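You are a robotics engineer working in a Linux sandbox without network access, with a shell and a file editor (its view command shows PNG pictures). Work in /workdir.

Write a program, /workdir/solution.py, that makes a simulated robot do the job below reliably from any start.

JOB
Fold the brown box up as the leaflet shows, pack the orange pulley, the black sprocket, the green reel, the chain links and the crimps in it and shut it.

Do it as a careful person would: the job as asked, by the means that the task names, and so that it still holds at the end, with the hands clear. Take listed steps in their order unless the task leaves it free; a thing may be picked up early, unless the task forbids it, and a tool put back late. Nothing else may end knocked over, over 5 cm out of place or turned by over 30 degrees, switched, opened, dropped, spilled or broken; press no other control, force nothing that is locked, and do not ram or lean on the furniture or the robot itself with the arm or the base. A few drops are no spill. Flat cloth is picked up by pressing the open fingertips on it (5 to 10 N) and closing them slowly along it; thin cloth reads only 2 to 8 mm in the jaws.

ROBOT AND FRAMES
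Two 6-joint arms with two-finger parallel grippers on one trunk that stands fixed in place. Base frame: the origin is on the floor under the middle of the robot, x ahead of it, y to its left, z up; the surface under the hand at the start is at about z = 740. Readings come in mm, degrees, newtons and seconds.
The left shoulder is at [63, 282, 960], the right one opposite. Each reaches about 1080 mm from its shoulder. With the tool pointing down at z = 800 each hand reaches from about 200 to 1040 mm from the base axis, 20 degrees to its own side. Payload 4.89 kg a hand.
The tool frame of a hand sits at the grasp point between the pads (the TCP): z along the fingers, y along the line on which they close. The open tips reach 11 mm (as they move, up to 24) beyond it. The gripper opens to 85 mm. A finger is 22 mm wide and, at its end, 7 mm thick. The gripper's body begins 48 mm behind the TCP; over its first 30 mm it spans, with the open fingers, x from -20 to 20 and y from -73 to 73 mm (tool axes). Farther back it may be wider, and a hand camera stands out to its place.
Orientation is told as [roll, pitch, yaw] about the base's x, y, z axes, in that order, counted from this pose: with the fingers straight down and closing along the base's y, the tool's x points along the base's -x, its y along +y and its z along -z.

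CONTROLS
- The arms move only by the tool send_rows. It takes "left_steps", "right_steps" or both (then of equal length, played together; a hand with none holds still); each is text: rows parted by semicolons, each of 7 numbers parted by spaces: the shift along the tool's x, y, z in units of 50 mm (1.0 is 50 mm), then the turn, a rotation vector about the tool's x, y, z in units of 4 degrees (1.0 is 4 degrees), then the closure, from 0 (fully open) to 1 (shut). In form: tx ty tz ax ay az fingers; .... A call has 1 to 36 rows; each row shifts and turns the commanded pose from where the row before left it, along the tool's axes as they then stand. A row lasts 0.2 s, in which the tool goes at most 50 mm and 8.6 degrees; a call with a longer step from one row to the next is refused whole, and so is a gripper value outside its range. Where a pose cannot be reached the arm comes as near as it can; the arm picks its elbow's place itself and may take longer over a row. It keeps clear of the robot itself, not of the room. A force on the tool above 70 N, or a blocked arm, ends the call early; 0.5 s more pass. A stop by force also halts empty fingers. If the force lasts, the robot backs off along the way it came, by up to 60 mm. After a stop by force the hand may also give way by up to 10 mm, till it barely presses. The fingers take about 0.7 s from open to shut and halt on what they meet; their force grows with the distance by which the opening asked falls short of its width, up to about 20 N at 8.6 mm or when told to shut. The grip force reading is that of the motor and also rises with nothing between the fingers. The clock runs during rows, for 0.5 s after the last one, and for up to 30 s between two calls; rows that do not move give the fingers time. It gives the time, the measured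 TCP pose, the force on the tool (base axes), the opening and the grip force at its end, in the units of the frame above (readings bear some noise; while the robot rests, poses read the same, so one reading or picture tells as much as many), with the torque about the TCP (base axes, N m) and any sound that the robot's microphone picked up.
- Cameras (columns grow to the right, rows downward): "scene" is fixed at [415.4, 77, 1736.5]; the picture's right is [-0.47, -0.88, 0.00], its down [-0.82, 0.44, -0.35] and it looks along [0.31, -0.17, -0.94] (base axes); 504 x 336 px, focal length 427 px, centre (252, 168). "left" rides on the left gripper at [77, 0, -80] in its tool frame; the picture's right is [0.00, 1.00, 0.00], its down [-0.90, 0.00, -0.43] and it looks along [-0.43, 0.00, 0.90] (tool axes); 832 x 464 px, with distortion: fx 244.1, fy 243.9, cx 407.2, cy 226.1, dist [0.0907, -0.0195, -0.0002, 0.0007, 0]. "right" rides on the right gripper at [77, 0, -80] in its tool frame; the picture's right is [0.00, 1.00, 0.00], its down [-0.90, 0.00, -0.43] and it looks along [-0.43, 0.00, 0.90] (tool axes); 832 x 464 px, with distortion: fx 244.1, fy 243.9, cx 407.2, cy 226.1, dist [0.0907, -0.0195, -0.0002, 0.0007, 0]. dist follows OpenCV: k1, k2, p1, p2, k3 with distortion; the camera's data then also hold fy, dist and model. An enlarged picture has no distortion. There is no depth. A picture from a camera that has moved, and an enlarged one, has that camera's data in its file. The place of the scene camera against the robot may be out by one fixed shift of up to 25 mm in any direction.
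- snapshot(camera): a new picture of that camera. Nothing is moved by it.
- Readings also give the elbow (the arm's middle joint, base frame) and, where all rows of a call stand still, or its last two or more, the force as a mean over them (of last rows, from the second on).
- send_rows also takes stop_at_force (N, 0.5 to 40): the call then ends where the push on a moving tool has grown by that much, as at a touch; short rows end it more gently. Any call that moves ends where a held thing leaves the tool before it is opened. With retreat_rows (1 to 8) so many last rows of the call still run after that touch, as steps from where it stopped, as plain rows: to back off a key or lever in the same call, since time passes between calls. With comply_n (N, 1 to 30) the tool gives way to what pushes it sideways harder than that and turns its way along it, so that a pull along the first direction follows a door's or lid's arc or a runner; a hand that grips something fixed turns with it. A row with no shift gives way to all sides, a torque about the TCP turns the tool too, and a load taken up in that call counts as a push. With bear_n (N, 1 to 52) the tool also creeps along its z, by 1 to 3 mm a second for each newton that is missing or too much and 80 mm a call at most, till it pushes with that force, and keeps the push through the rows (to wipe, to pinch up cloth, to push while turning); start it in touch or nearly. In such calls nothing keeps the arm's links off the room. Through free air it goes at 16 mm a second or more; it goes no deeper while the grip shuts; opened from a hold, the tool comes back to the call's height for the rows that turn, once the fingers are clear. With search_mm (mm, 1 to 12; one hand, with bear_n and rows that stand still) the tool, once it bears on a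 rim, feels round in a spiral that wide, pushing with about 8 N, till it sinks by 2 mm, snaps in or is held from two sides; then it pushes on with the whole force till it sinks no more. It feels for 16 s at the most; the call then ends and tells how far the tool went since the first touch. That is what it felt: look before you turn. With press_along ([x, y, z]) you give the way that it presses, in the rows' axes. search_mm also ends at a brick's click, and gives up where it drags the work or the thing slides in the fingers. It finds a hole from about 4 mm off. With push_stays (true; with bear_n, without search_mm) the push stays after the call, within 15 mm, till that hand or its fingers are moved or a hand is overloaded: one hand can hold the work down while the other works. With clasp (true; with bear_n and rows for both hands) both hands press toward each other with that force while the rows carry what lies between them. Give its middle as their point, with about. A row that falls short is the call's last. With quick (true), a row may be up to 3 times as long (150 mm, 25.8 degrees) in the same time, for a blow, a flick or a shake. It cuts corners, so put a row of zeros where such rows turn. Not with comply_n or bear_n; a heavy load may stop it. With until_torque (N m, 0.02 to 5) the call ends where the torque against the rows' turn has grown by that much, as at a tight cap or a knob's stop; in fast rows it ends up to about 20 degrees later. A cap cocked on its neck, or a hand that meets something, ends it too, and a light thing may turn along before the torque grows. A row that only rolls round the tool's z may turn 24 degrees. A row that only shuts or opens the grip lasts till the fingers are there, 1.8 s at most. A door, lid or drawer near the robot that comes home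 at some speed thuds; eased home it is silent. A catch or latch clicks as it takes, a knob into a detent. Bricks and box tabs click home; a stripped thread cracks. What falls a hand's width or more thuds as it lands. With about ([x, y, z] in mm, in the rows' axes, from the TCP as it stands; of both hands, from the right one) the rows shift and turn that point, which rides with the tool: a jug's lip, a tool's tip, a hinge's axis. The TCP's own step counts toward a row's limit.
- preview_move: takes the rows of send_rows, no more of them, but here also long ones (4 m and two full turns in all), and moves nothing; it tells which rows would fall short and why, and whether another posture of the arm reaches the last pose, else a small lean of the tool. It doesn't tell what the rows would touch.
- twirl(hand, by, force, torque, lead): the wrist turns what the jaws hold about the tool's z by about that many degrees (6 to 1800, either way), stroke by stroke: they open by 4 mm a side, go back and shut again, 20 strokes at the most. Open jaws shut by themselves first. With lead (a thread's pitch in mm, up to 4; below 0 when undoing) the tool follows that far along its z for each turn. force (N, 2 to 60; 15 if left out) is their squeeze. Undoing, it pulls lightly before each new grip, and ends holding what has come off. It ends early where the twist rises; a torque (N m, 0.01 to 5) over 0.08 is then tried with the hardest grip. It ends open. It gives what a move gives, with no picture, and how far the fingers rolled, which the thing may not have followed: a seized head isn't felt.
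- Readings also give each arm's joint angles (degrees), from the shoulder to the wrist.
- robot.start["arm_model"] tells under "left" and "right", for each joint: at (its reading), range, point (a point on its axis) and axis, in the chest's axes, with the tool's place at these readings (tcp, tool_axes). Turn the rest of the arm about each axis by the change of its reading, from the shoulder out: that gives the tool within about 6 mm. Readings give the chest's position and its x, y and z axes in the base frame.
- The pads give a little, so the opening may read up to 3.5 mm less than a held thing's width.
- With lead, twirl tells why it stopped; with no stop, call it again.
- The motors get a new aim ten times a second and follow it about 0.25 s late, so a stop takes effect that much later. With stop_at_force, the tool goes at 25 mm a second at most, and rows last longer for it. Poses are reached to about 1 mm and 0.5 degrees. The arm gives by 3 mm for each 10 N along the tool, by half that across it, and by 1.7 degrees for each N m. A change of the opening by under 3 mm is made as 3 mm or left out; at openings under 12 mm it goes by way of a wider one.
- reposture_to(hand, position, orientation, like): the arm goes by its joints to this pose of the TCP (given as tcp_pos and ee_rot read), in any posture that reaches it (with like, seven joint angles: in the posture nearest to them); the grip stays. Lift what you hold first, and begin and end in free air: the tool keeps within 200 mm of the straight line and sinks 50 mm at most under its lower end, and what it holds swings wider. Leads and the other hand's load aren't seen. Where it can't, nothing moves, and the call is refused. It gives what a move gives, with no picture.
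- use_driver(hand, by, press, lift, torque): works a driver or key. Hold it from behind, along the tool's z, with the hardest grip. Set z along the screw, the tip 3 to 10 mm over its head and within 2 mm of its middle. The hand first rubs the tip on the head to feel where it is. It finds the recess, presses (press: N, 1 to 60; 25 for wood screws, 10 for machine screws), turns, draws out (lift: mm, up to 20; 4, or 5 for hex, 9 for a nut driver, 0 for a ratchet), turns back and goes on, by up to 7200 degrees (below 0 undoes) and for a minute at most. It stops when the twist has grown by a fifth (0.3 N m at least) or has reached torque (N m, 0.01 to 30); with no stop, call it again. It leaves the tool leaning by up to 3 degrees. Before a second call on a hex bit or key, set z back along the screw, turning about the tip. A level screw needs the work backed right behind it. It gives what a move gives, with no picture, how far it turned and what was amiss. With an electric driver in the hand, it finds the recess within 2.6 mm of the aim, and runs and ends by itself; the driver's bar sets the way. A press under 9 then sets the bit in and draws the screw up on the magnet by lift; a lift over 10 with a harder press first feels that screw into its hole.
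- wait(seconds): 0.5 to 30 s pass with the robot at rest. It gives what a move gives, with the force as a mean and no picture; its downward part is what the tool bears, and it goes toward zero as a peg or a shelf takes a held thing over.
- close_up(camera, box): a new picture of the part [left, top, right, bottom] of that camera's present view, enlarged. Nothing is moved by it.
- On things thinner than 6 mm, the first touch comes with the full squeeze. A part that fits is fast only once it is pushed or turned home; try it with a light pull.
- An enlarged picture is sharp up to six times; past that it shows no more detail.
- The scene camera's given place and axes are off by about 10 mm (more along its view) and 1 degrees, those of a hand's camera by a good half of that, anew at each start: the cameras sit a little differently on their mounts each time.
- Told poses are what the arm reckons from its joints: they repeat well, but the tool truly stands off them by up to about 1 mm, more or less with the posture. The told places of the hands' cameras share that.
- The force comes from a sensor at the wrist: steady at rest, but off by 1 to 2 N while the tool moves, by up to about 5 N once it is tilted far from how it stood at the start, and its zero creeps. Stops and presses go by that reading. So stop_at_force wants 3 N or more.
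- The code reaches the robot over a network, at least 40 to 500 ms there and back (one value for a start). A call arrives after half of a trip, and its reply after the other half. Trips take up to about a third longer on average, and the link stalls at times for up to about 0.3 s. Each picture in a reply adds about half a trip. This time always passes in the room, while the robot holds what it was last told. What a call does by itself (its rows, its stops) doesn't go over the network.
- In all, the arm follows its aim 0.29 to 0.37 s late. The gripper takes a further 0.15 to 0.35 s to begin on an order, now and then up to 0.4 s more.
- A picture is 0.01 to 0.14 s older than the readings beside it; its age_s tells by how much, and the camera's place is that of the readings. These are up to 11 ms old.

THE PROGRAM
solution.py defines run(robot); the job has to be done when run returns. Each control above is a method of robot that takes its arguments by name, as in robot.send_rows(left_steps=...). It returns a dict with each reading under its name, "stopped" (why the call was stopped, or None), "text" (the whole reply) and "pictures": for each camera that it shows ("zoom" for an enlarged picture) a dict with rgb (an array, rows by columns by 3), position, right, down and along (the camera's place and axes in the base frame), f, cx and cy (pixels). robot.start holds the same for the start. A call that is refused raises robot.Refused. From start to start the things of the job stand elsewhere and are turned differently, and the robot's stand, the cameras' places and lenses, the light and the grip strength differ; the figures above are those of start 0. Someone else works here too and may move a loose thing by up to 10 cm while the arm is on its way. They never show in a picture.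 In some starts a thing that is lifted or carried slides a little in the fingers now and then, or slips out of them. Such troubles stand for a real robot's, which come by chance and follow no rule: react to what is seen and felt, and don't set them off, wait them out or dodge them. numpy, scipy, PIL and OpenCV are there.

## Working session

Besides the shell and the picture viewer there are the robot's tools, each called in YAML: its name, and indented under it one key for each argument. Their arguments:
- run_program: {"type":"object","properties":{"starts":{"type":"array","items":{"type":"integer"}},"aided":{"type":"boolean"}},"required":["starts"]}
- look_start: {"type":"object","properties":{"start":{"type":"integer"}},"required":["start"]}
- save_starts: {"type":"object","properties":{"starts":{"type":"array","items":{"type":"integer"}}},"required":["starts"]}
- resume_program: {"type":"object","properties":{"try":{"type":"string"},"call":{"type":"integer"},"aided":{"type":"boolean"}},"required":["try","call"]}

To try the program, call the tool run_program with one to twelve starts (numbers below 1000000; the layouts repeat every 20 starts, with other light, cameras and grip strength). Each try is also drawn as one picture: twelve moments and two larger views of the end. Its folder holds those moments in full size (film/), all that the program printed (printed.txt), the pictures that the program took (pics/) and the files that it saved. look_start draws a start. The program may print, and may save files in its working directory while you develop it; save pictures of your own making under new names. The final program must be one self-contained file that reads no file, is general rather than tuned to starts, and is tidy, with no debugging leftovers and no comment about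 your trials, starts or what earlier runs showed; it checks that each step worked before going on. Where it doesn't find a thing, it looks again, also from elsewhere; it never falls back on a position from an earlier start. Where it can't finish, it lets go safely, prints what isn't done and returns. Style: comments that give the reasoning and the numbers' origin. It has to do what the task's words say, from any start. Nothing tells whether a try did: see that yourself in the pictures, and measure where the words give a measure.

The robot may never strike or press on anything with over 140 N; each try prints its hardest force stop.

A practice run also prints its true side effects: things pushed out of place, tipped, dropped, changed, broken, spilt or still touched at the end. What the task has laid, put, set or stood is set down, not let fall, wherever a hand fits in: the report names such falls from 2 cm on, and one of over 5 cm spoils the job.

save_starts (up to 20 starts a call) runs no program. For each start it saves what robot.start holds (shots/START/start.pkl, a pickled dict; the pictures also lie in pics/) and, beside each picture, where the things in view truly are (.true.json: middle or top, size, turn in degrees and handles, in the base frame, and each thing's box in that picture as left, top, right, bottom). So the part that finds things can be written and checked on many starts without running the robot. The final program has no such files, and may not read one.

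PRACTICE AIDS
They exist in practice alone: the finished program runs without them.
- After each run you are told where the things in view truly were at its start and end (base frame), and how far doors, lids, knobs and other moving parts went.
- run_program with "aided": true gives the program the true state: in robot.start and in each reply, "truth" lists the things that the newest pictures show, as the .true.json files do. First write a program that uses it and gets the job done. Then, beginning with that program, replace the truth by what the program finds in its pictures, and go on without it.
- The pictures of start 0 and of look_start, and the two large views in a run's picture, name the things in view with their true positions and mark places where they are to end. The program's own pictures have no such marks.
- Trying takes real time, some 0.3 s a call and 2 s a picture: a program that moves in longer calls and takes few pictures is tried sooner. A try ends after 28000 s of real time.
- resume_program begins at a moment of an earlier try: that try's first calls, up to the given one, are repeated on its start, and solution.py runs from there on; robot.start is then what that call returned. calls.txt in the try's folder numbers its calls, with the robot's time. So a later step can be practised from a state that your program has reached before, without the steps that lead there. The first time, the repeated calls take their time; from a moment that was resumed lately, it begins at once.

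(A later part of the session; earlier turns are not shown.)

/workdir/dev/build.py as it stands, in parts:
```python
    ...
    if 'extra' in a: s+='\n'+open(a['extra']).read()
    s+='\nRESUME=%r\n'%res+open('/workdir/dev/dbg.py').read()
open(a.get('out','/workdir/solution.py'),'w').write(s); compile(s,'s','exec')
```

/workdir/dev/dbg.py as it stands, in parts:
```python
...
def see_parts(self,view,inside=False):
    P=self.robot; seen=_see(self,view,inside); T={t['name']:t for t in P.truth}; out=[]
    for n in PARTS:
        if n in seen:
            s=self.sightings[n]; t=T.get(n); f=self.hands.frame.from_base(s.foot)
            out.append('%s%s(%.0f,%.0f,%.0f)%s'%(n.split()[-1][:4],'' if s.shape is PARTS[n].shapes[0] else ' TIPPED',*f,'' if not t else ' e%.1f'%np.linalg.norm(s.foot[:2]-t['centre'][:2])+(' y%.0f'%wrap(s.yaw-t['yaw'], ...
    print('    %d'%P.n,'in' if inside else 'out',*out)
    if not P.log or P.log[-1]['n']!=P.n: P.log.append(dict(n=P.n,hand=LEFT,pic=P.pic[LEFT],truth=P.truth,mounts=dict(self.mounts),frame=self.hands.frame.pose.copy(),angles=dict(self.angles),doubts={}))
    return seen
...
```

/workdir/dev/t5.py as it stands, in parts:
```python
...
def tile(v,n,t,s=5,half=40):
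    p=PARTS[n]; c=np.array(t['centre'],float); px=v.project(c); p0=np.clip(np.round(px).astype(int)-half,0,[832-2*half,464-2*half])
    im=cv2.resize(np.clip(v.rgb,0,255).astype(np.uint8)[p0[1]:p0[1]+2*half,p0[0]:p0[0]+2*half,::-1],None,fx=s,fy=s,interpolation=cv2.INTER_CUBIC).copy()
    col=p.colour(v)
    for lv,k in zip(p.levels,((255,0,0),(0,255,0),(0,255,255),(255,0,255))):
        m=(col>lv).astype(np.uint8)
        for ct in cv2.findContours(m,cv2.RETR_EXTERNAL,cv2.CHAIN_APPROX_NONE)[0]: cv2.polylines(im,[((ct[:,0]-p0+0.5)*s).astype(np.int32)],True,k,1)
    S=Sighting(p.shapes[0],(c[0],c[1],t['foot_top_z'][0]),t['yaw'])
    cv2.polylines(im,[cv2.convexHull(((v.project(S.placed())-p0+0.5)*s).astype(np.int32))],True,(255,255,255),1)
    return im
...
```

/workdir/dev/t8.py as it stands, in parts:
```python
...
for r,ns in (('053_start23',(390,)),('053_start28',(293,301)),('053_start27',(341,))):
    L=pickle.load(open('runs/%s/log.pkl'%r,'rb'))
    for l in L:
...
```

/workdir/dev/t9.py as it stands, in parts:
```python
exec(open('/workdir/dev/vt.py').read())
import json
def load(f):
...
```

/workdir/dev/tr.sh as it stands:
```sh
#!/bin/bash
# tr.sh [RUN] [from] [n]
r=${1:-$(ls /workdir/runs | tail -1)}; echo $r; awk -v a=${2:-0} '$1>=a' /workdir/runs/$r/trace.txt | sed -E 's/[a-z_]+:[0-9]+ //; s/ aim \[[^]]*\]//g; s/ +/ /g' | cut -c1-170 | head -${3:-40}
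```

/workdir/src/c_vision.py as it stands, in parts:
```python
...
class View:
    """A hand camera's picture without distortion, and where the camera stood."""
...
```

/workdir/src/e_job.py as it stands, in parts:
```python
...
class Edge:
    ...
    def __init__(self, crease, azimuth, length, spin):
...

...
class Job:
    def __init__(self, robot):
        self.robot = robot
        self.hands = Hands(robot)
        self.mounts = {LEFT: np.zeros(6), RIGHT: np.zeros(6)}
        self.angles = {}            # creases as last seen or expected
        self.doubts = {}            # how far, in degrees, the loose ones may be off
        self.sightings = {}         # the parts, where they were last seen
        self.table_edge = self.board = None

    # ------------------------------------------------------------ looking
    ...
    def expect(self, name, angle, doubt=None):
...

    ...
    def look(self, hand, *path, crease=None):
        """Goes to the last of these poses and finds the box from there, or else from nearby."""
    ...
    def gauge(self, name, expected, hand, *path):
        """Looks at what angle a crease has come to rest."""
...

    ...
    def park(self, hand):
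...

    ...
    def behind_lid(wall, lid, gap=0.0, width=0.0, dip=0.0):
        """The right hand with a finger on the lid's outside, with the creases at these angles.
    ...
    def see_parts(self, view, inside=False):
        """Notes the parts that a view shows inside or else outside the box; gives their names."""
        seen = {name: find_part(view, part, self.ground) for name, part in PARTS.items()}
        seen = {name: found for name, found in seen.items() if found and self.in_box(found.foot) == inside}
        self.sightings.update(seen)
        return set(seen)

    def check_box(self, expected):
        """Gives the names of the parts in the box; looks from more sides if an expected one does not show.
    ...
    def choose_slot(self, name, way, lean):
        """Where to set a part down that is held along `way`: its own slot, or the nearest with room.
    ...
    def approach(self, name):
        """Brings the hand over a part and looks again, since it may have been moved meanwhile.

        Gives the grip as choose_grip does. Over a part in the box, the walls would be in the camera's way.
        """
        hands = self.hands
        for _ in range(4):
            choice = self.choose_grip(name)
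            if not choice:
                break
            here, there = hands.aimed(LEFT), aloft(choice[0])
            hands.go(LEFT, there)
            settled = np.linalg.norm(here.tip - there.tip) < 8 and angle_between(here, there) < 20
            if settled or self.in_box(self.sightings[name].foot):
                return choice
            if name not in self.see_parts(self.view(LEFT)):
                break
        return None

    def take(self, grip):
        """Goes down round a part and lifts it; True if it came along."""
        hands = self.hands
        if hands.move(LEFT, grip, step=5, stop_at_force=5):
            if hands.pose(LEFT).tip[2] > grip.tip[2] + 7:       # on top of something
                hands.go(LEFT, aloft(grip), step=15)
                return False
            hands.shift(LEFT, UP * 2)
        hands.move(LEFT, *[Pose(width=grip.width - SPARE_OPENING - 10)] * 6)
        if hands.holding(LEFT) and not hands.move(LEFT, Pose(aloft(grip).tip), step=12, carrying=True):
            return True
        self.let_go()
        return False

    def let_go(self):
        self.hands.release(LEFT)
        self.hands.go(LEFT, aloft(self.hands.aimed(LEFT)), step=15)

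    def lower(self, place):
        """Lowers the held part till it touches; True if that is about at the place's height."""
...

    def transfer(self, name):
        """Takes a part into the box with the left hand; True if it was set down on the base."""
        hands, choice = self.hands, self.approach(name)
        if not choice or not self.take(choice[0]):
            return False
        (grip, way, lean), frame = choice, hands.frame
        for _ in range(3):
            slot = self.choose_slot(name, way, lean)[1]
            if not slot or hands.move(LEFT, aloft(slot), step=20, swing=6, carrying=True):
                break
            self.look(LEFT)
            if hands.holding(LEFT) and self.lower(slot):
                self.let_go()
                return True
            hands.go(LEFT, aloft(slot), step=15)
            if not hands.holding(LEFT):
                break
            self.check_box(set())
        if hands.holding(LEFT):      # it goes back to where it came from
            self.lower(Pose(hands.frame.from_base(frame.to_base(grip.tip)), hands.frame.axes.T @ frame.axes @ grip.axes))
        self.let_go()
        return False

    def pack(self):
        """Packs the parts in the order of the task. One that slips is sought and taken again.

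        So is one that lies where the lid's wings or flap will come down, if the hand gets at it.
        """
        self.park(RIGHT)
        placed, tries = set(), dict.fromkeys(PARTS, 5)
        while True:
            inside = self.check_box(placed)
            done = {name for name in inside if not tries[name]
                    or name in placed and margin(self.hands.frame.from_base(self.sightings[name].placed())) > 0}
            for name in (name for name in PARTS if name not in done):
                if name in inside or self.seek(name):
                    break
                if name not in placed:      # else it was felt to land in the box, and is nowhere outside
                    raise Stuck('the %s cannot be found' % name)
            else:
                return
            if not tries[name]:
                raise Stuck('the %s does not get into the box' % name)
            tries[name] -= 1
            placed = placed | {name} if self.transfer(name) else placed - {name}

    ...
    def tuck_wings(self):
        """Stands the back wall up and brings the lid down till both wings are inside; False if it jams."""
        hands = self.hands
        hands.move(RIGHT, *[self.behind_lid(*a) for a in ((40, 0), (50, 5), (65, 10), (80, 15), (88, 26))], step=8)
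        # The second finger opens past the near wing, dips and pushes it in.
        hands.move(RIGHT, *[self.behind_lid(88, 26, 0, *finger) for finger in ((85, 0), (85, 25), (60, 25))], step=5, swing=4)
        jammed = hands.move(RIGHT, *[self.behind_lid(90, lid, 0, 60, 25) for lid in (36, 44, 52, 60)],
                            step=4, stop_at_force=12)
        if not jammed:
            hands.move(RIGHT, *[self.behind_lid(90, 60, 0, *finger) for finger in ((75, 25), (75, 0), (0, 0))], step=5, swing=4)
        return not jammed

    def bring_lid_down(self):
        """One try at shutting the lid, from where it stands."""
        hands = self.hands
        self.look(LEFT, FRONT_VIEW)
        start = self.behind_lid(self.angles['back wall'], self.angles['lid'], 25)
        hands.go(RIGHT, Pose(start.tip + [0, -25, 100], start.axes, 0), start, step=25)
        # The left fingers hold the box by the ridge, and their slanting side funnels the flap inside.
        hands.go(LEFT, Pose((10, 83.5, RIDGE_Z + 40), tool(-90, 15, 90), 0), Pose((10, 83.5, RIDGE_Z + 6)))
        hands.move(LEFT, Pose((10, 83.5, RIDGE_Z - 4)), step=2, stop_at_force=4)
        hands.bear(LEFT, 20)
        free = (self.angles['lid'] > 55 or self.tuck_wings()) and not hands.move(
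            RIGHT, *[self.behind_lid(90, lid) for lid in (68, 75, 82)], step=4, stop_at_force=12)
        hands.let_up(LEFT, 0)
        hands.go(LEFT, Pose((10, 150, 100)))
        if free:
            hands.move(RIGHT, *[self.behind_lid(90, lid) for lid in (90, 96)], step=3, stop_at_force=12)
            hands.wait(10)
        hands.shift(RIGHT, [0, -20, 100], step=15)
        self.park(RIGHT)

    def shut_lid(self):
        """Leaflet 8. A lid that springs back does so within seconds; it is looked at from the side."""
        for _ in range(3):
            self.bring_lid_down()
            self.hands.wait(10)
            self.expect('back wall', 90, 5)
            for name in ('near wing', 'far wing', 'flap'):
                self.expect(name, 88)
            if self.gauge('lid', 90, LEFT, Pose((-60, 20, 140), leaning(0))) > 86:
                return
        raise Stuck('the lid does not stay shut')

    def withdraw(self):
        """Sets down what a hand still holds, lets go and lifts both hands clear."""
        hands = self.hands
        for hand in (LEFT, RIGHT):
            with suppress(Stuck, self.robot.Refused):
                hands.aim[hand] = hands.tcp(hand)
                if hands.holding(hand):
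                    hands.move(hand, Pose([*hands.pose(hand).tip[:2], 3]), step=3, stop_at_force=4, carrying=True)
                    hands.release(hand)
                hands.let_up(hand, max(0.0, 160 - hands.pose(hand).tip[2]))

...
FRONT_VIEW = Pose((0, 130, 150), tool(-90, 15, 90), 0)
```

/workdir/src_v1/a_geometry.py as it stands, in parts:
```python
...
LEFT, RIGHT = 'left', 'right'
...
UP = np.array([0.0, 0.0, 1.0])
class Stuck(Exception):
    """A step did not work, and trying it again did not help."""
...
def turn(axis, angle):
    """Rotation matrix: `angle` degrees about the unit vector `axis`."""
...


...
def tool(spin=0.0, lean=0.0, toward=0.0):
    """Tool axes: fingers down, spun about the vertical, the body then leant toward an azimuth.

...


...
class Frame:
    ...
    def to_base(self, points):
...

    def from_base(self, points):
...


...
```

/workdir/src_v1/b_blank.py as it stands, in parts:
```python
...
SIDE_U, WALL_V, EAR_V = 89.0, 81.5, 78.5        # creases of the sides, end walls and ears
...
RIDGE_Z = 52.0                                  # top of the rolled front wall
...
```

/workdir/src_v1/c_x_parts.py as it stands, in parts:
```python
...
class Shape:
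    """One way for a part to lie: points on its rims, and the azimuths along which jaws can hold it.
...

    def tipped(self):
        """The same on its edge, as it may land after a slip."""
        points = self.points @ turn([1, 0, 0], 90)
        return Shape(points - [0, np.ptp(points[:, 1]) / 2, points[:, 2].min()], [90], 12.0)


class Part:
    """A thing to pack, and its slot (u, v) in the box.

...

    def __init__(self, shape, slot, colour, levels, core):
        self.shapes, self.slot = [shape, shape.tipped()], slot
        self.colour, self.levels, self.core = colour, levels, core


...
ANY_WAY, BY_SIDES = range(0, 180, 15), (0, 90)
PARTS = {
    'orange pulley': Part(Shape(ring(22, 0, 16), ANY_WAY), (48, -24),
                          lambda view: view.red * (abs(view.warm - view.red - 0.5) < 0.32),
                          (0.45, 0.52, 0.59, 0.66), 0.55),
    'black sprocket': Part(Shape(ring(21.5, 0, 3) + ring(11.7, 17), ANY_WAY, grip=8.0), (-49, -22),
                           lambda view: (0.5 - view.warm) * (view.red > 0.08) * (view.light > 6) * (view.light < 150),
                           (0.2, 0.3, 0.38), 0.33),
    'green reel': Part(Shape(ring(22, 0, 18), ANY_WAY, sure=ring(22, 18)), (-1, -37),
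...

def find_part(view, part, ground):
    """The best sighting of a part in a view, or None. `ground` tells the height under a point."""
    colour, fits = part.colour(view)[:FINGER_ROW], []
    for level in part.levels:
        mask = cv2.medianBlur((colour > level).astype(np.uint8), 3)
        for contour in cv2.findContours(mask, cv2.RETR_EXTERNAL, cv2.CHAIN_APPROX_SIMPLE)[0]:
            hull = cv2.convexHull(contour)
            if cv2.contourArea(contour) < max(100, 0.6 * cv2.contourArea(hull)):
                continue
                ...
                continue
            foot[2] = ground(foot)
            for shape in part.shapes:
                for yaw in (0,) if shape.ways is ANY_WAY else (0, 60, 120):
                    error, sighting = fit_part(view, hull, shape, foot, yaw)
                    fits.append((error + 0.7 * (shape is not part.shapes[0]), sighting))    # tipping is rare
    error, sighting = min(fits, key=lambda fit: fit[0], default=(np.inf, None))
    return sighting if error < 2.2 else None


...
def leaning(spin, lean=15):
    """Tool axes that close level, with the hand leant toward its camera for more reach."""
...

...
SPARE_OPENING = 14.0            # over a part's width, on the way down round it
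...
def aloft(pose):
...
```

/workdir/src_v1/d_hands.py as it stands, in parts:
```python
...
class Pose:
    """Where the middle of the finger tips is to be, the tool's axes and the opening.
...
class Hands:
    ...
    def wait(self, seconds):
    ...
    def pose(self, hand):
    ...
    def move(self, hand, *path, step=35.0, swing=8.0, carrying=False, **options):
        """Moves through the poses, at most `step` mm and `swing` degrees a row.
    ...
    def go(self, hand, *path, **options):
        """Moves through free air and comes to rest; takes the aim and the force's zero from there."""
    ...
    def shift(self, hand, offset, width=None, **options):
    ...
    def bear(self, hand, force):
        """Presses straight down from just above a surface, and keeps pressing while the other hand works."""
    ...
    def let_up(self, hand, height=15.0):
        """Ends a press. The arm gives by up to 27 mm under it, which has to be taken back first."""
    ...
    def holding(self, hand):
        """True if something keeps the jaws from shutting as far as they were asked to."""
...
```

View /workdir/pics/m.png

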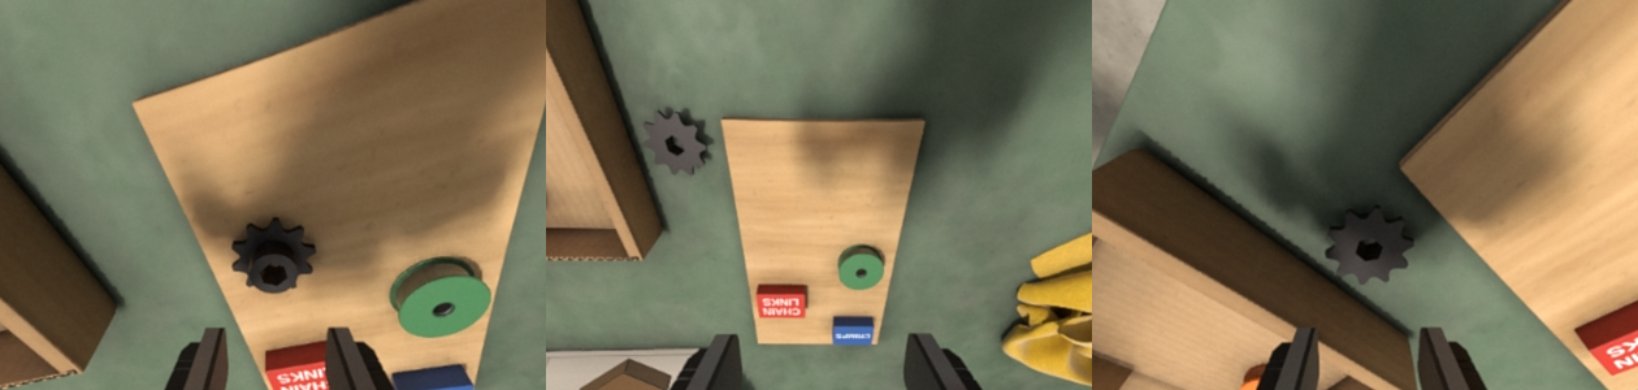

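```bash
cd /workdir; dev/tr.sh 060_start34 344 11; dev/tr.sh 060_start28 334 11; for s in 21 25 29 34 28; do echo -n "$s: "; awk '/fold_up|gauge|crease/' runs/060_start$s/trace.txt | grep -oE ' (flap|nw)=[0-9-]+' | tr -d '\n'; echo; done; grep -h -A1 '== shut_lid' runs/05[23]*/printed.txt runs/049*/printed.txt| cut -c1-100
```

```text
060_start34
344 t830 bear:763 | l tip [10.8 83. 49.5] F [-3.4 -0.5 19.7] w 0.0 g 23 
345 t838 tuck_wings:1447 | r tip [-31.4 -41.4 163.5] F [-0. -1.1 0.2] w 0.0 g 23 lid=23 
346 t842 tuck_wings:1449 | r tip [-59.8 -35.5 154.1] F [-4.2 -0.8 0.6] w 61.2 g 2 nw=81 
347 t847 tuck_wings:1450 | r tip [-58.6 28.4 102.1] F [-2.5 -0.7 1.3] w 60.8 g 0 nw=87 lid=58 
348 t851 tuck_wings:1453 | r tip [-31.1 21.8 112.2] F [ 0.3 -0.1 1.3] w 0.0 g 23 
349 t854 bring_lid_down:1466 | r tip [-31. 36.4 73.1] F [-0.9 -0.2 2. ] w 0.0 g 23 flap=96 lid=80 
350 t856 let_up:772 | l tip [ 9.7 82.9 64.6] F [-0.8 0. 0.1] w 0.0 g 25 
351 t857 bring_lid_down:1469 | l tip [ 10.4 150.5 100.1] F [-0.4 0.6 -0.8] w 0.0 g 26 
352 t860 bring_lid_down:1471 | r tip [-30. 38.8 51.1] F [ 0.4 -1.4 12. ] w 0.0 g 23 lid=92 flap=88 ns=90 
353 t871 bring_lid_down:1472 | l tip [ 10.3 150.3 100.2] F [ 0.2 -0.2 0.5] w 0.0 g 26 r tip [-30. 38.9 51.1] F [ 0.1 -1.5 12.2] w 0.0 g 23 
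354 t872 bring_lid_down:1473 | r tip [-30.6 31.4 85.1] F [0.4 0.3 0.1] w 0.0 g 26 ['stopped in row 3 (right hand): the held thing left the tool;']
060_start28
334 t803 bear:763 | l tip [10.7 82.8 49.5] F [-4.8 1.5 19.7] w 0.0 g 29 
335 t810 tuck_wings:1447 | r tip [-31.2 -41.4 163.2] F [-0.4 -1.9 -0.7] w 0.0 g 29 lid=22 
336 t815 tuck_wings:1449 | r tip [-59.4 -35.4 153.7] F [-4.1 -1.7 -1.4] w 60.4 g 1 nw=83 
337 t820 tuck_wings:1450 | r tip [-58.5 28.2 101.8] F [-1.9 -1.8 0.1] w 60.4 g 1 nw=87 lid=58 
338 t824 tuck_wings:1453 | r tip [-30.6 21.5 111.9] F [-1.2 -0.2 -0.2] w 0.0 g 29 
339 t827 bring_lid_down:1466 | r tip [-30.8 36.5 73.6] F [-1.3 -0.3 0.9] w 0.0 g 29 flap=97 lid=80 
340 t829 let_up:772 | l tip [ 9.8 83.8 65.2] F [ 0. -0.3 -0.1] w 0.0 g 32 
341 t830 bring_lid_down:1469 | l tip [ 10.6 150. 100.6] F [ 0. -0.4 0.3] w 0.0 g 31 
342 t833 bring_lid_down:1471 | r tip [-30.1 38.6 51.3] F [0.3 0.4 1.6] w 0.0 g 29 lid=92 flap=88 ns=90 ['stopped in row 10 (right hand): the force on the tool change']
343 t844 bring_lid_down:1472 | l tip [ 10.5 150. 100.5] F [-0.3 0.2 0. ] w 0.0 g 31 r tip [-30.2 38.6 51.4] F [-0.1 0.3 0.9] w 0.0 g 29 
344 t845 bring_lid_down:1473 | r tip [-30.1 32.9 83.5] F [-0.2 -0.1 -1. ] w 0.0 g 30 ['stopped in row 3 (right hand): the held thing left the tool;']
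21:  nw=39 nw=15 nw=111 nw=65 flap=46 flap=19 flap=141 flap=84
25:  nw=44 nw=18 nw=111 nw=65 flap=45 flap=19 flap=142 flap=85
29:  nw=40 nw=16 nw=112 nw=66 flap=44 flap=18 flap=143 flap=85
34:  nw=40 nw=16 nw=112 nw=65 flap=45 flap=18 flap=143 flap=85
28:  nw=44 nw=18 nw=111 nw=65 flap=46 flap=19 flap=142 flap=85
== shut_lid call 325 t 844
  327 l (181, 0) [ 733.3 -100.2    1.4] err [-0.7  0.9  0.1] 
--
== shut_lid call 341 t 811
  343 l (173, 0) [533.9 -50.7   2. ] err [0.  0.5 0.1] 
--
== shut_lid call 228 t 628
  230 l (162, 0) [733.9 -99.6   1.3] err [-0.1  1.7 -0.1] nbe 86/93
```

```bash
cd /workdir; python3 - <<'E'
def rep(a,b):
    global s
    assert s.count(a)==1,(s.count(a),a); s=s.replace(a,b)
p='src/c_x_parts.py'; s=open(p).read()
rep('''    def tipped(self):
        """The same on its edge, as it may land after a slip."""
        points = self.points @ turn([1, 0, 0], 90)
        return Shape(points - [0, np.ptp(points[:, 1]) / 2, points[:, 2].min()], [90], 12.0)
''','''    def tipped(self):
        """The same on its edge, as it may land after a slip."""
        points = self.points @ turn([1, 0, 0], 90)
        return Shape(points - [0, np.ptp(points[:, 1]) / 2, points[:, 2].min()], [90], 12.0)

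    def flipped(self):
        return Shape(self.points * [1, 1, -1] + UP * self.points[:, 2].max(), self.ways, self.grip)
''')
rep('''    def __init__(self, shape, slot, colour, levels, core):
        self.shapes, self.slot = [shape, shape.tipped()], slot
        self.colour, self.levels, self.core = colour, levels, core
''','''    def __init__(self, shape, slot, colour, levels, core, lopsided=False):
        self.shapes = [shape, shape.tipped()] + [shape.flipped()] * lopsided
        self.slot, self.colour, self.levels, self.core = slot, colour, levels, core
''')
rep("(0.2, 0.3, 0.38), 0.33),","(0.2, 0.3, 0.38), 0.33, lopsided=True),")
rep('''def find_part(view, part, ground):
    """The best sighting of a part in a view, or None. `ground` tells the height under a point."""
''','''def find_part(view, part, ground, handicaps):
    """The best sighting of a part in a view, or None.

    `ground` tells the height under a point, `handicaps` what speaks against each of its shapes (mm).
    """
''')
rep('''            for shape in part.shapes:
''','''            for shape, handicap in zip(part.shapes, handicaps):
''')
rep('''                    fits.append((error + 0.7 * (shape is not part.shapes[0]), sighting))    # tipping is rare
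    error, sighting = min(fits, key=lambda fit: fit[0], default=(np.inf, None))
    return sighting if error < 2.2 else None
''','''                    if error < (2.2 if shape.ways is ANY_WAY or shape is part.shapes[0] else 1.5):
                        fits.append((error + handicap, sighting))
    return min(fits, key=lambda fit: fit[0], default=(None, None))[1]
''')
open(p,'w').write(s)
p='src/e_job.py'; s=open(p).read()
rep('''        self.table_edge = self.board = None
''','''        # Lying upright, tipped or flipped: what speaks against each, as mm of misfit.
        self.handicaps = {name: [0.0, 0.7, 0.4] for name in PARTS}
        self.table_edge = self.board = None
''')
rep("find_part(view, part, self.ground) for","find_part(view, part, self.ground, self.handicaps[name]) for")
rep('''        if not choice or not self.take(choice[0]):
            return False
''','''        if not choice:
            return False
        if not self.take(choice[0]):        # perhaps it lies another way up than it seemed to
            self.handicaps[name][PARTS[name].shapes.index(self.sightings[name].shape)] += 1
            return False
''')
rep("dict.fromkeys(PARTS, 5)","dict.fromkeys(PARTS, 6)")
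rep("((40, 0), (50, 5), (65, 10), (80, 15), (88, 26))","((35, 0), (50, 5), (65, 10), (80, 15), (88, 26))")
a=s.index("    def bring_lid_down(self):"); b=s.index("    def withdraw(self):")
s=s[:a]+'''    def bring_lid_down(self):
        """One try at shutting the lid. The sweep begins behind it, however far it has sprung back."""
        hands = self.hands
        self.look(LEFT, FRONT_VIEW)
        start = self.behind_lid(35, 0, 20)
        hands.go(RIGHT, Pose(start.tip + [0, -25, 100], start.axes, 0), start, step=25)
        # The left fingers hold the box by the ridge. Their slanting side reaches 5 mm past it
        # and funnels the flap inside.
        ridge = np.array([10, WALL_V - 2, RIDGE_Z])
        hands.go(LEFT, Pose(ridge + UP * 40, tool(-90, 15, 90), 0), Pose(ridge + UP * 7))
        hands.move(LEFT, Pose(ridge - UP * 4), step=2, stop_at_force=4)
        hands.bear(LEFT, 20)
        free = self.tuck_wings() and not hands.move(RIGHT, *[self.behind_lid(90, lid) for lid in (68, 75, 82)],
                                                    step=4, stop_at_force=12)
        hands.let_up(LEFT, 0)
        hands.go(LEFT, Pose((10, 150, 100)))
        if free:
            hands.move(RIGHT, *[self.behind_lid(90, lid) for lid in (90, 96)], step=3, stop_at_force=12)
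            hands.wait(10)
        hands.shift(RIGHT, [0, -20, 100], step=15)
        self.park(RIGHT)

    def lid_is_shut(self):
        """Looks from the side. A lid that springs back does so within seconds."""
        angles, doubts = dict(self.angles), dict(self.doubts)
        self.hands.wait(10)
        self.expect('back wall', 90, 5)
        for name in ('near wing', 'far wing', 'flap'):
            self.expect(name, 88)
        with suppress(Stuck):
            if self.gauge('lid', 90, LEFT, Pose((-60, 20, 140), leaning(0))) > 86:
                return True
        self.angles, self.doubts = angles, doubts
        self.expect('lid', 38, 15)
        return False

    def shut_lid(self):
        """Leaflet 8."""
        for _ in range(3):
            self.bring_lid_down()
            if self.lid_is_shut():
                return
        raise Stuck('the lid does not stay shut')

'''+s[b:]
open(p,'w').write(s)
p='dev/dbg.py'; s=open(p).read()
rep("'' if s.shape is PARTS[n].shapes[0] else ' TIPPED'","('',' TIPPED',' FLIPPED')[PARTS[n].shapes.index(s.shape)] if s.shape in PARTS[n].shapes else '?'")
open(p,'w').write(s)
E
cat dev/vt.py | head -12; cat > dev/t10.py <<'E'
exec(open('/workdir/dev/vt.py').read())
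part=PARTS['black sprocket']
for d in sorted(glob.glob('runs/060*')):
    L=pickle.load(open(d+'/log.pkl','rb')); out=[]
    for l in L:
        t=[t for t in l['truth'] if 'sprock' in t['name']]
        if not t or l['doubts'] and 0 or l['hand']!='left' or l['n']<230: continue
        t=t[0]; v=View('left',l['pic'],l['mounts']['left']); g=lambda p:t['foot_top_z'][0]
        es=[]
        _f=fit_part; rec={}
        def fit_part(view,hull,shape,foot,yaw):
            e,s=_f(view,hull,shape,foot,yaw)
            if np.linalg.norm(s.foot[:2]-t['centre'][:2])<25: rec[part.shapes.index(shape)]=min(rec.get(part.shapes.index(shape),9),e)
            return e,s
        find_part(v,part,g,[0,.7,.4]); fit_part=_f
        if rec: out.append('%d%s:%s'%(l['n'],'F' if t['tilt']>90 else '','/'.join('%.1f'%rec.get(k,9) for k in range(3))))
    print(d[-7:],*out[:14])
E
python3 dev/t10.py
```

```text
import pickle,sys,time,glob
for f in sorted(glob.glob('/workdir/src/[a-c]*.py')): exec(open(f).read())
np.set_printoptions(precision=2,suppress=True,linewidth=200)
TN={'front wall':'front wall','wall top':'ridge','inner wall':'inner wall','back wall':'back wall','lid':'lid','lid flap':'flap'}
for a,b in (('left','far'),('right','near')):
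    for c,d in (('side','side'),('front ear','front ear'),('back ear','back ear'),('lid wing','wing')): TN[a+' '+c]=b+' '+d
def true_pose(truths):
    T={t['name']:t for t in truths}; ang={TN[k[10:]]:t['now'] for k,t in T.items() if 'now' in t}
    M={'':(0,0),' left side':(89,0),' right side':(-89,0),' back wall':(0,-81.5),' front wall':(0,81.5)}
    if abs(ang.get('back wall',9))<1: M[' lid']=(0,-130.3)
    if abs(ang.get('back wall',9))<1 and abs(ang.get('lid',9))<1: M.update({' lid flap':(0,-283)})
    A=[];B=[]
start21 238:0.4/3.0/0.3 241:0.4/1.1/1.5 243:0.4/3.1/0.5 245:2.9/9.0/2.1 252:0.6/2.3/2.4 259:0.5/1.0/1.5 261:0.5/3.2/0.5 263:0.3/1.4/0.6 270:5.2/4.5/3.4 277:0.4/4.1/0.4 288:0.5/2.4/0.7 295:0.4/4.0/0.3 306:0.8/1.0/1.3 313:0.3/4.0/0.3
start25 231:3.1/9.0/2.7 238:0.6/2.6/2.8 245:0.6/1.1/1.7 247:0.5/3.0/0.5 249:0.3/1.5/0.7 256:4.7/9.0/4.0 263:0.4/3.8/0.4 274:0.5/2.2/0.6 281:0.4/3.9/0.4 292:2.0/1.6/1.4 299:0.4/3.8/0.4 310:0.4/1.9/0.4 317:0.4/3.9/0.4 319:2.3/9.0/1.6
start28 235:0.3/2.9/0.4 238:0.4/1.1/1.6 240:0.5/3.0/0.5 242:3.8/9.0/2.9 249:3.1/9.0/5.1 256:0.5/1.0/1.6 258:0.4/3.2/0.4 260:0.3/1.4/0.7 267:5.3/9.0/4.0 274:0.5/4.0/0.5 285:0.6/2.7/0.7 292:0.4/4.1/0.4 303:1.4/1.3/1.3 310:0.4/4.0/0.5
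start29 255:0.3/3.1/0.4 258:0.6/1.2/1.7 260:0.5/3.1/0.5 262:3.6/9.0/2.8 264:0.4/1.1/1.6 266:0.5/3.3/0.5 268:1.2/4.5/1.4 270:0.4/1.8/0.5 272:3.8/9.0/2.6 279:3.0/9.0/5.0 286:0.6/1.1/1.7 288:0.5/3.3/0.5 290:0.4/1.5/0.7 297:4.5/9.0/3.8
start30 244:0.3/3.0/0.3 247:0.6/1.1/1.6 249:0.4/3.5/0.5 251:2.9/9.0/2.1 258:4.1/9.0/4.6 265:0.5/1.1/1.6 267:0.4/3.5/0.5 269:0.4/1.5/0.6 278F:1.3/1.5/1.2 280F:4.9/2.0/5.1 284F:0.9/2.2/0.8 286F:1.0/1.4/0.6 291F:1.3/1.2/1.1 293F:5.1/1.8/5.3
start34 245:0.4/3.0/0.4 248:0.7/1.2/1.8 250:0.3/3.3/0.4 252:3.1/9.0/2.3 259:5.5/5.7/6.8 266:0.7/1.2/1.8 268:0.4/3.2/0.4 270:0.4/1.7/0.8 277:5.7/5.3/3.7 284:0.4/4.2/0.4 295:0.6/2.6/0.9 302:0.4/4.2/0.3 313:3.7/2.3/4.4 320:0.4/4.1/0.3
```

```bash
cd /workdir; python3 - <<'E'
def rep(a,b):
    global s
    assert s.count(a)==1,(s.count(a),a); s=s.replace(a,b)
p='src/e_job.py'; s=open(p).read()
rep("[0.0, 0.7, 0.4]","[0.0, 0.7, 0.2]")
a=s.index("    def take(self, grip):"); b=s.index("    def let_go(self):")
s=s[:a]+'''    def grasp(self, grip):
        """Goes down round a part and shuts the jaws; True if they hold it."""
        hands = self.hands
        if hands.move(LEFT, grip, step=5, stop_at_force=5):
            if hands.pose(LEFT).tip[2] > grip.tip[2] + 7:       # on top of something
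                return False
            hands.shift(LEFT, UP * 2)
        hands.move(LEFT, *[Pose(width=grip.width - SPARE_OPENING - 10)] * 6)
        return hands.holding(LEFT)

'''+s[b:]
a=s.index("    def transfer(self, name):"); b=s.index("    def pack(self):")
s=s[:a]+'''    def carry(self, name, grip, way, lean):
        """Brings the held part into the box; True if it came to stand on the base.

        Else it has slipped, or is back where it came from.
        """
        hands, frame = self.hands, self.hands.frame
        if hands.move(LEFT, Pose(aloft(grip).tip), step=12, carrying=True):
            return False
        for _ in range(3):
            slot = self.choose_slot(name, way, lean)[1]
            if not slot or hands.move(LEFT, aloft(slot), step=20, swing=6, carrying=True):
                break
            self.look(LEFT)
            if hands.holding(LEFT) and self.lower(slot):
                return True
            hands.go(LEFT, aloft(slot), step=15)
            if not hands.holding(LEFT):
                break
            self.check_box(set())
        if hands.holding(LEFT):
            self.lower(Pose(hands.frame.from_base(frame.to_base(grip.tip)), hands.frame.axes.T @ frame.axes @ grip.axes))
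        return False

    def transfer(self, name):
        """One try at taking a part into the box with the left hand; True if it was set down there."""
        choice, placed = self.approach(name), False
        if choice:
            if self.grasp(choice[0]):
                placed = self.carry(name, *choice)
            else:                   # perhaps it lies another way up than it seemed to
                self.handicaps[name][PARTS[name].shapes.index(self.sightings[name].shape)] += 1
            self.let_go()
        return placed

'''+s[b:]
open(p,'w').write(s)
E
python3 dev/build.py from=060_start30:pack,060_start25:shut_lid,060_start21:shut_lid,060_start29:shut_lid
```

```text
resume 060_start30 call 244
resume 060_start25 call 317
resume 060_start21 call 331
resume 060_start29 call 358
```

resume_program:
  try: "060_start30"
  call: 244
  aided: true

```text
start 30: the program ran to its end; ended at 740 s after 82 calls; force stops 0; side effects: spare sprocket was dropped, not set down; black sprocket was let fall 6 cm into its place; picture: runs/061_start30/film.png
truly, at the start (base frame, mm): brown box middle [714.0, -189.0, 741.0], turned 161.0 degrees; orange pulley middle [665.0, 170.0, 758.0], turned -90.0 degrees; brown box inside top [713.0, -191.0, 743.0], turned 161.0 degrees; black sprocket middle [705.0, 90.0, 758.0], turned -90.0 degrees; green reel middle [750.0, 170.0, 759.0], turned -90.0 degrees; chain links middle [795.0, 90.0, 759.0], turned -90.0 degrees; crimps middle [840.0, 170.0, 759.0], turned -90.0 degrees; brown box right side middle [607.0, -151.0, 741.0], turned to 0.0 degrees (shut 90.0, open 0.0); brown box right back ear middle [572.0, -251.0, 741.0], turned to 0.0 degrees (shut 90.0, open 0.0); brown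 box right front ear middle [643.0, -50.0, 741.0], turned to -0.0 degrees (shut 90.0, open 0.0); brown box right lid wing middle [547.0, -352.0, 741.0], turned to 0.0 degrees (shut 90.0, open 0.0); brown box back wall middle [678.0, -289.0, 741.0], turned to -0.0 degrees (shut 90.0, open 0.0); brown box front wall middle [749.0, -89.0, 741.0], turned to -0.0 degrees (shut 90.0, open 0.0); brown box lid middle [645.0, -384.0, 741.0], turned to 0.0 degrees (shut 90.0, open 0.0); brown box wall top middle [758.0, -63.0, 741.0], turned to -0.0 degrees (shut 90.0, open 0.0); brown box inner wall middle [767.0, -38.0, 741.0], turned to 0.0 degrees (shut 90.0, open 0.0)
truly, at the end (base frame, mm): brown box middle [633.0, -101.0, 741.0], turned -180.0 degrees; orange pulley middle [682.0, -124.0, 751.0], turned -90.0 degrees; brown box inside top [633.0, -103.0, 743.0], turned -180.0 degrees; black sprocket middle [623.0, 16.0, 754.0], turned 118.0 degrees; green reel middle [750.0, 170.0, 759.0], turned -90.0 degrees; chain links middle [795.0, 90.0, 759.0], turned -90.0 degrees; crimps middle [840.0, 170.0, 759.0], turned -90.0 degrees; brown box lid flap middle [634.0, -313.0, 899.0], turned to 83.4 degrees (shut 90.0, open 0.0); brown box right lid wing middle [541.0, -263.0, 842.0], turned to 63.1 degrees (shut 90.0, open 0.0); brown box lid middle [634.0, -272.0, 829.0], turned to 4.3 degrees (shut 90.0, open 0.0); goods board middle [750.0, 130.0, 745.0], turned -90.0 degrees; brown box wall top middle [632.0, -23.0, 790.0], turned to 80.5 degrees (shut 90.0, open 0.0); brown box left lid wing middle [719.0, -261.0, 844.0], turned to 86.1 degrees (shut 90.0, open 0.0); brown box front wall middle [632.0, -20.0, 766.0], turned to 89.5 degrees (shut 90.0, open 0.0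); brown box inner wall middle [632.0, -27.0, 767.0], turned to 98.5 degrees (shut 90.0, open 0.0); brown box right back ear middle [571.0, -179.0, 766.0], turned to 92.2 degrees (shut 90.0, open 0.0)
truly, parts that move: brown box right side turns from 90 (shut) to 0 (open) degrees: 0 at the start, -0.4 to 139.5 on the way, 88.7 at the end; brown box right back ear turns from 90 (shut) to 0 (open) degrees: 0 at the start, -10.3 to 172 on the way, 92.2 at the end; brown box right front ear turns from 90 (shut) to 0 (open) degrees: -0 at the start, -10.3 to 165.5 on the way, 89.6 at the end; brown box right lid wing turns from 90 (shut) to 0 (open) degrees: 0 at the start, -1 to 108.3 on the way, 63.1 at the end; brown box back wall turns from 90 (shut) to 0 (open) degrees: -0 at the start, -0.1 to 42.4 on the way, 41.7 at the end; brown box front wall turns from 90 (shut) to 0 (open) degrees: -0 at the start, -0 to 90.6 on the way, 89.5 at the end; brown box lid turns from 90 (shut) to 0 (open) degrees: 0 at the start, -3.2 to 16.9 on the way, 4.3 at the end; brown box wall top turns from 90 (shut) to 0 (open) degrees: -0 at the start, -0 to 98.1 on the way, 80.5 at the end
D(309,354,0) e396.2 reel(119,270,10) e0.6 link(166,190,10) e2.3 y1 crim(211,270,10) e1.5 y-2
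    298 out crim(210,270,10) e0.8 y1
  300 l (139, 0) [ 632.3 -101.5    0.4] err [-0.6 -0.1  0. ] 
    300 in pull(49,-23,3) e0.3
    302 out spro FLIPPED(315,357,0) e402.7 reel(119,271,10) e1.1 link(166,190,10) e2.0 y2 crim(211,271,10) e1.8 y1
    304 out crim(211,269,10) e1.6 y-1
  306 l (135, 0) [ 632.1 -101.5    0.6] err [-0.7 -0.1  0.2] 
    306 in pull(49,-23,3) e0.3
    308 out spro FLIPPED(311,354,0) e397.1 reel(120,270,10) e1.0 link(167,190,10) e2.7 y1 crim(211,270,10) e1.2 y-1
    310 out crim(211,270,10) e0.6 y1
  312 l (138, 0) [ 632.4 -101.6    0.4] err [-0.5 -0.2  0. ] 
    312 in pull(49,-23,3) e0.3
    314 out spro FLIPPED(313,355,0) e399.4 reel(119,271,10) e0.9 link(166,190,10) e2.3 y2 crim(211,271,10) e1.9 y-1
Stopped: the black sprocket does not get into the box. Not done: pack, shut lid.
  317 end [ 632.4 -101.6    0.4] err [-0.6 -0.3 -0.3] lid 4/4
calls 317 t 740.2 cpu 14
```

```bash
cd /workdir; cut -c1-150 runs/061_start30/printed.txt | head -18; dev/tr.sh 061_start30 266 8; python3 - <<'E'
import pickle,numpy as np,cv2
L=pickle.load(open('runs/061_start30/log.pkl','rb'))
ims=[]
print([l['n'] for l in L])
for l in L:
    if l['n'] in (276,278,280,302):
        print(l['n'],[ {k:v for k,v in t.items() if k!='box'} for t in l['truth'] if 'sprock' in t['name']])
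        ims.append(l['pic']['rgb'][0:330,:,::-1])
cv2.imwrite('pics/m.png',np.vstack([np.hstack(ims[:2]),np.hstack(ims[2:4])]) if len(ims)==4 else np.vstack(ims))
E
```

```text
== pack call 244 t 0
  247 l (146, 0) [632.5 -98.9   0.5] err [-0.4 -0.3  0.1] ridge 82/80 flap 85/83 iw 97/98 fw 90/90 fs 89/89 ffe 90/90 nw 63/63 fbe 95/92 ns 89/89
    247 in
    249 out pull(35,269,10) e0.4 spro(74,188,10) e0.2 reel(119,268,10) e0.7 link(167,188,10) e2.6 y1 crim(211,268,10) e1.8 y-2
    251 out pull(34,269,10) e0.9 spro FLIPPED(61,198,10) e16.4
  258 l (62, 0) [632.7 -99.6   0.5] err [-0.1 -0.7  0. ] bw 43/42 nbe 86/92 fw 87/86
  265 l (149, 0) [632.3 -99.2   0.6] err [-0.6 -0.6  0.2] 
    265 in pull(50,-24,3) e0.3
    267 out spro(75,189,10) e0.0 reel(119,268,10) e1.1 link(168,187,10) e3.7 y1 crim(212,268,10) e1.7 y-2
    269 out spro(75,189,10) e0.5 reel(120,268,10) e0.6
   > 274 ['transfer:1428', 'carry:1410'] stopped in row 9 (left hand): the held thing left the tool; the commanded pose is now the 
  278 l (138, 0) [ 632.4 -101.8    0.5] err [-0.5 -0.5  0.1] 
    278 in pull(49,-23,3) e0.5
    280 out reel(119,271,10) e0.7 link(167,190,10) e2.2 y1 crim(211,271,10) e1.5 y-2
    282 out reel(119,270,10) e1.6 link(164,191,10) e0.6 y-0 crim(210,271,10) e0.7 y1
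    284 out spro FLIPPED(232,356,0) e338.1 reel(119,271,10) e0.8 link(169,190,10) e4.3 y3 crim(211,271,10) e1.1 y-1
    286 out crim(211,270,10) e0.8 y-0
  288 l (137, 0) [ 632.  -101.6    0.6] err [-0.9 -0.2  0.1] 
061_start30
266 t654 seek:1302 | l tip [109.1 226.8 201.2] F [ 0.6 -0.7 0.3] w 60.5 g 0 
268 t657 approach:1369 | l tip [ 74.4 189.2 73.5] F [-0.2 0.3 -0.1] w 37.2 g 0 
270 t659 approach:1369 | l tip [ 75.3 188.4 73.9] F [-0.7 0.2 0.6] w 37.2 g 0 
271 t662 grasp:1380 | l tip [ 75.8 187.9 18.3] F [ 0.6 -0.4 -0.6] w 37.2 g 0 
272 t664 grasp:1384 | l tip [ 75.3 188.4 18.5] F [ 0.6 -0.3 -0.9] w 24.5 g 29 
273 t666 carry:1406 | l tip [ 75. 188.3 75. ] F [ 0.3 -0.1 -1.6] w 24.5 g 29 
274 t668 carry:1410 | l tip [-6. 50.8 74.4] F [ 0.5 -0. -0.5] w 13.2 g 0 ['stopped in row 9 (left hand): the held thing left the tool; ']
275 t670 release:786 | l tip [-6.2 50.7 74.5] F [ 0.7 0.4 -0.6] w 23.2 g 0 
[247, 249, 251, 258, 265, 267, 269, 278, 280, 282, 284, 286, 288, 290, 292, 294, 296, 298, 300, 302, 304, 306, 308, 310, 312, 314]
278 [{'name': 'black sprocket', 'centre': [623.0, 16.0, 754.0], 'size': [39.0, 45.0, 17.0], 'yaw': 118.0, 'tilt': 122, 'foot_top_z': [725.0, 783.0]}]
280 [{'name': 'black sprocket', 'centre': [623.0, 16.0, 754.0], 'size': [39.0, 45.0, 17.0], 'yaw': 118.0, 'tilt': 122, 'foot_top_z': [725.0, 783.0]}]
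302 [{'name': 'black sprocket', 'centre': [623.0, 16.0, 754.0], 'size': [39.0, 45.0, 17.0], 'yaw': 118.0, 'tilt': 122, 'foot_top_z': [725.0, 783.0]}]
```

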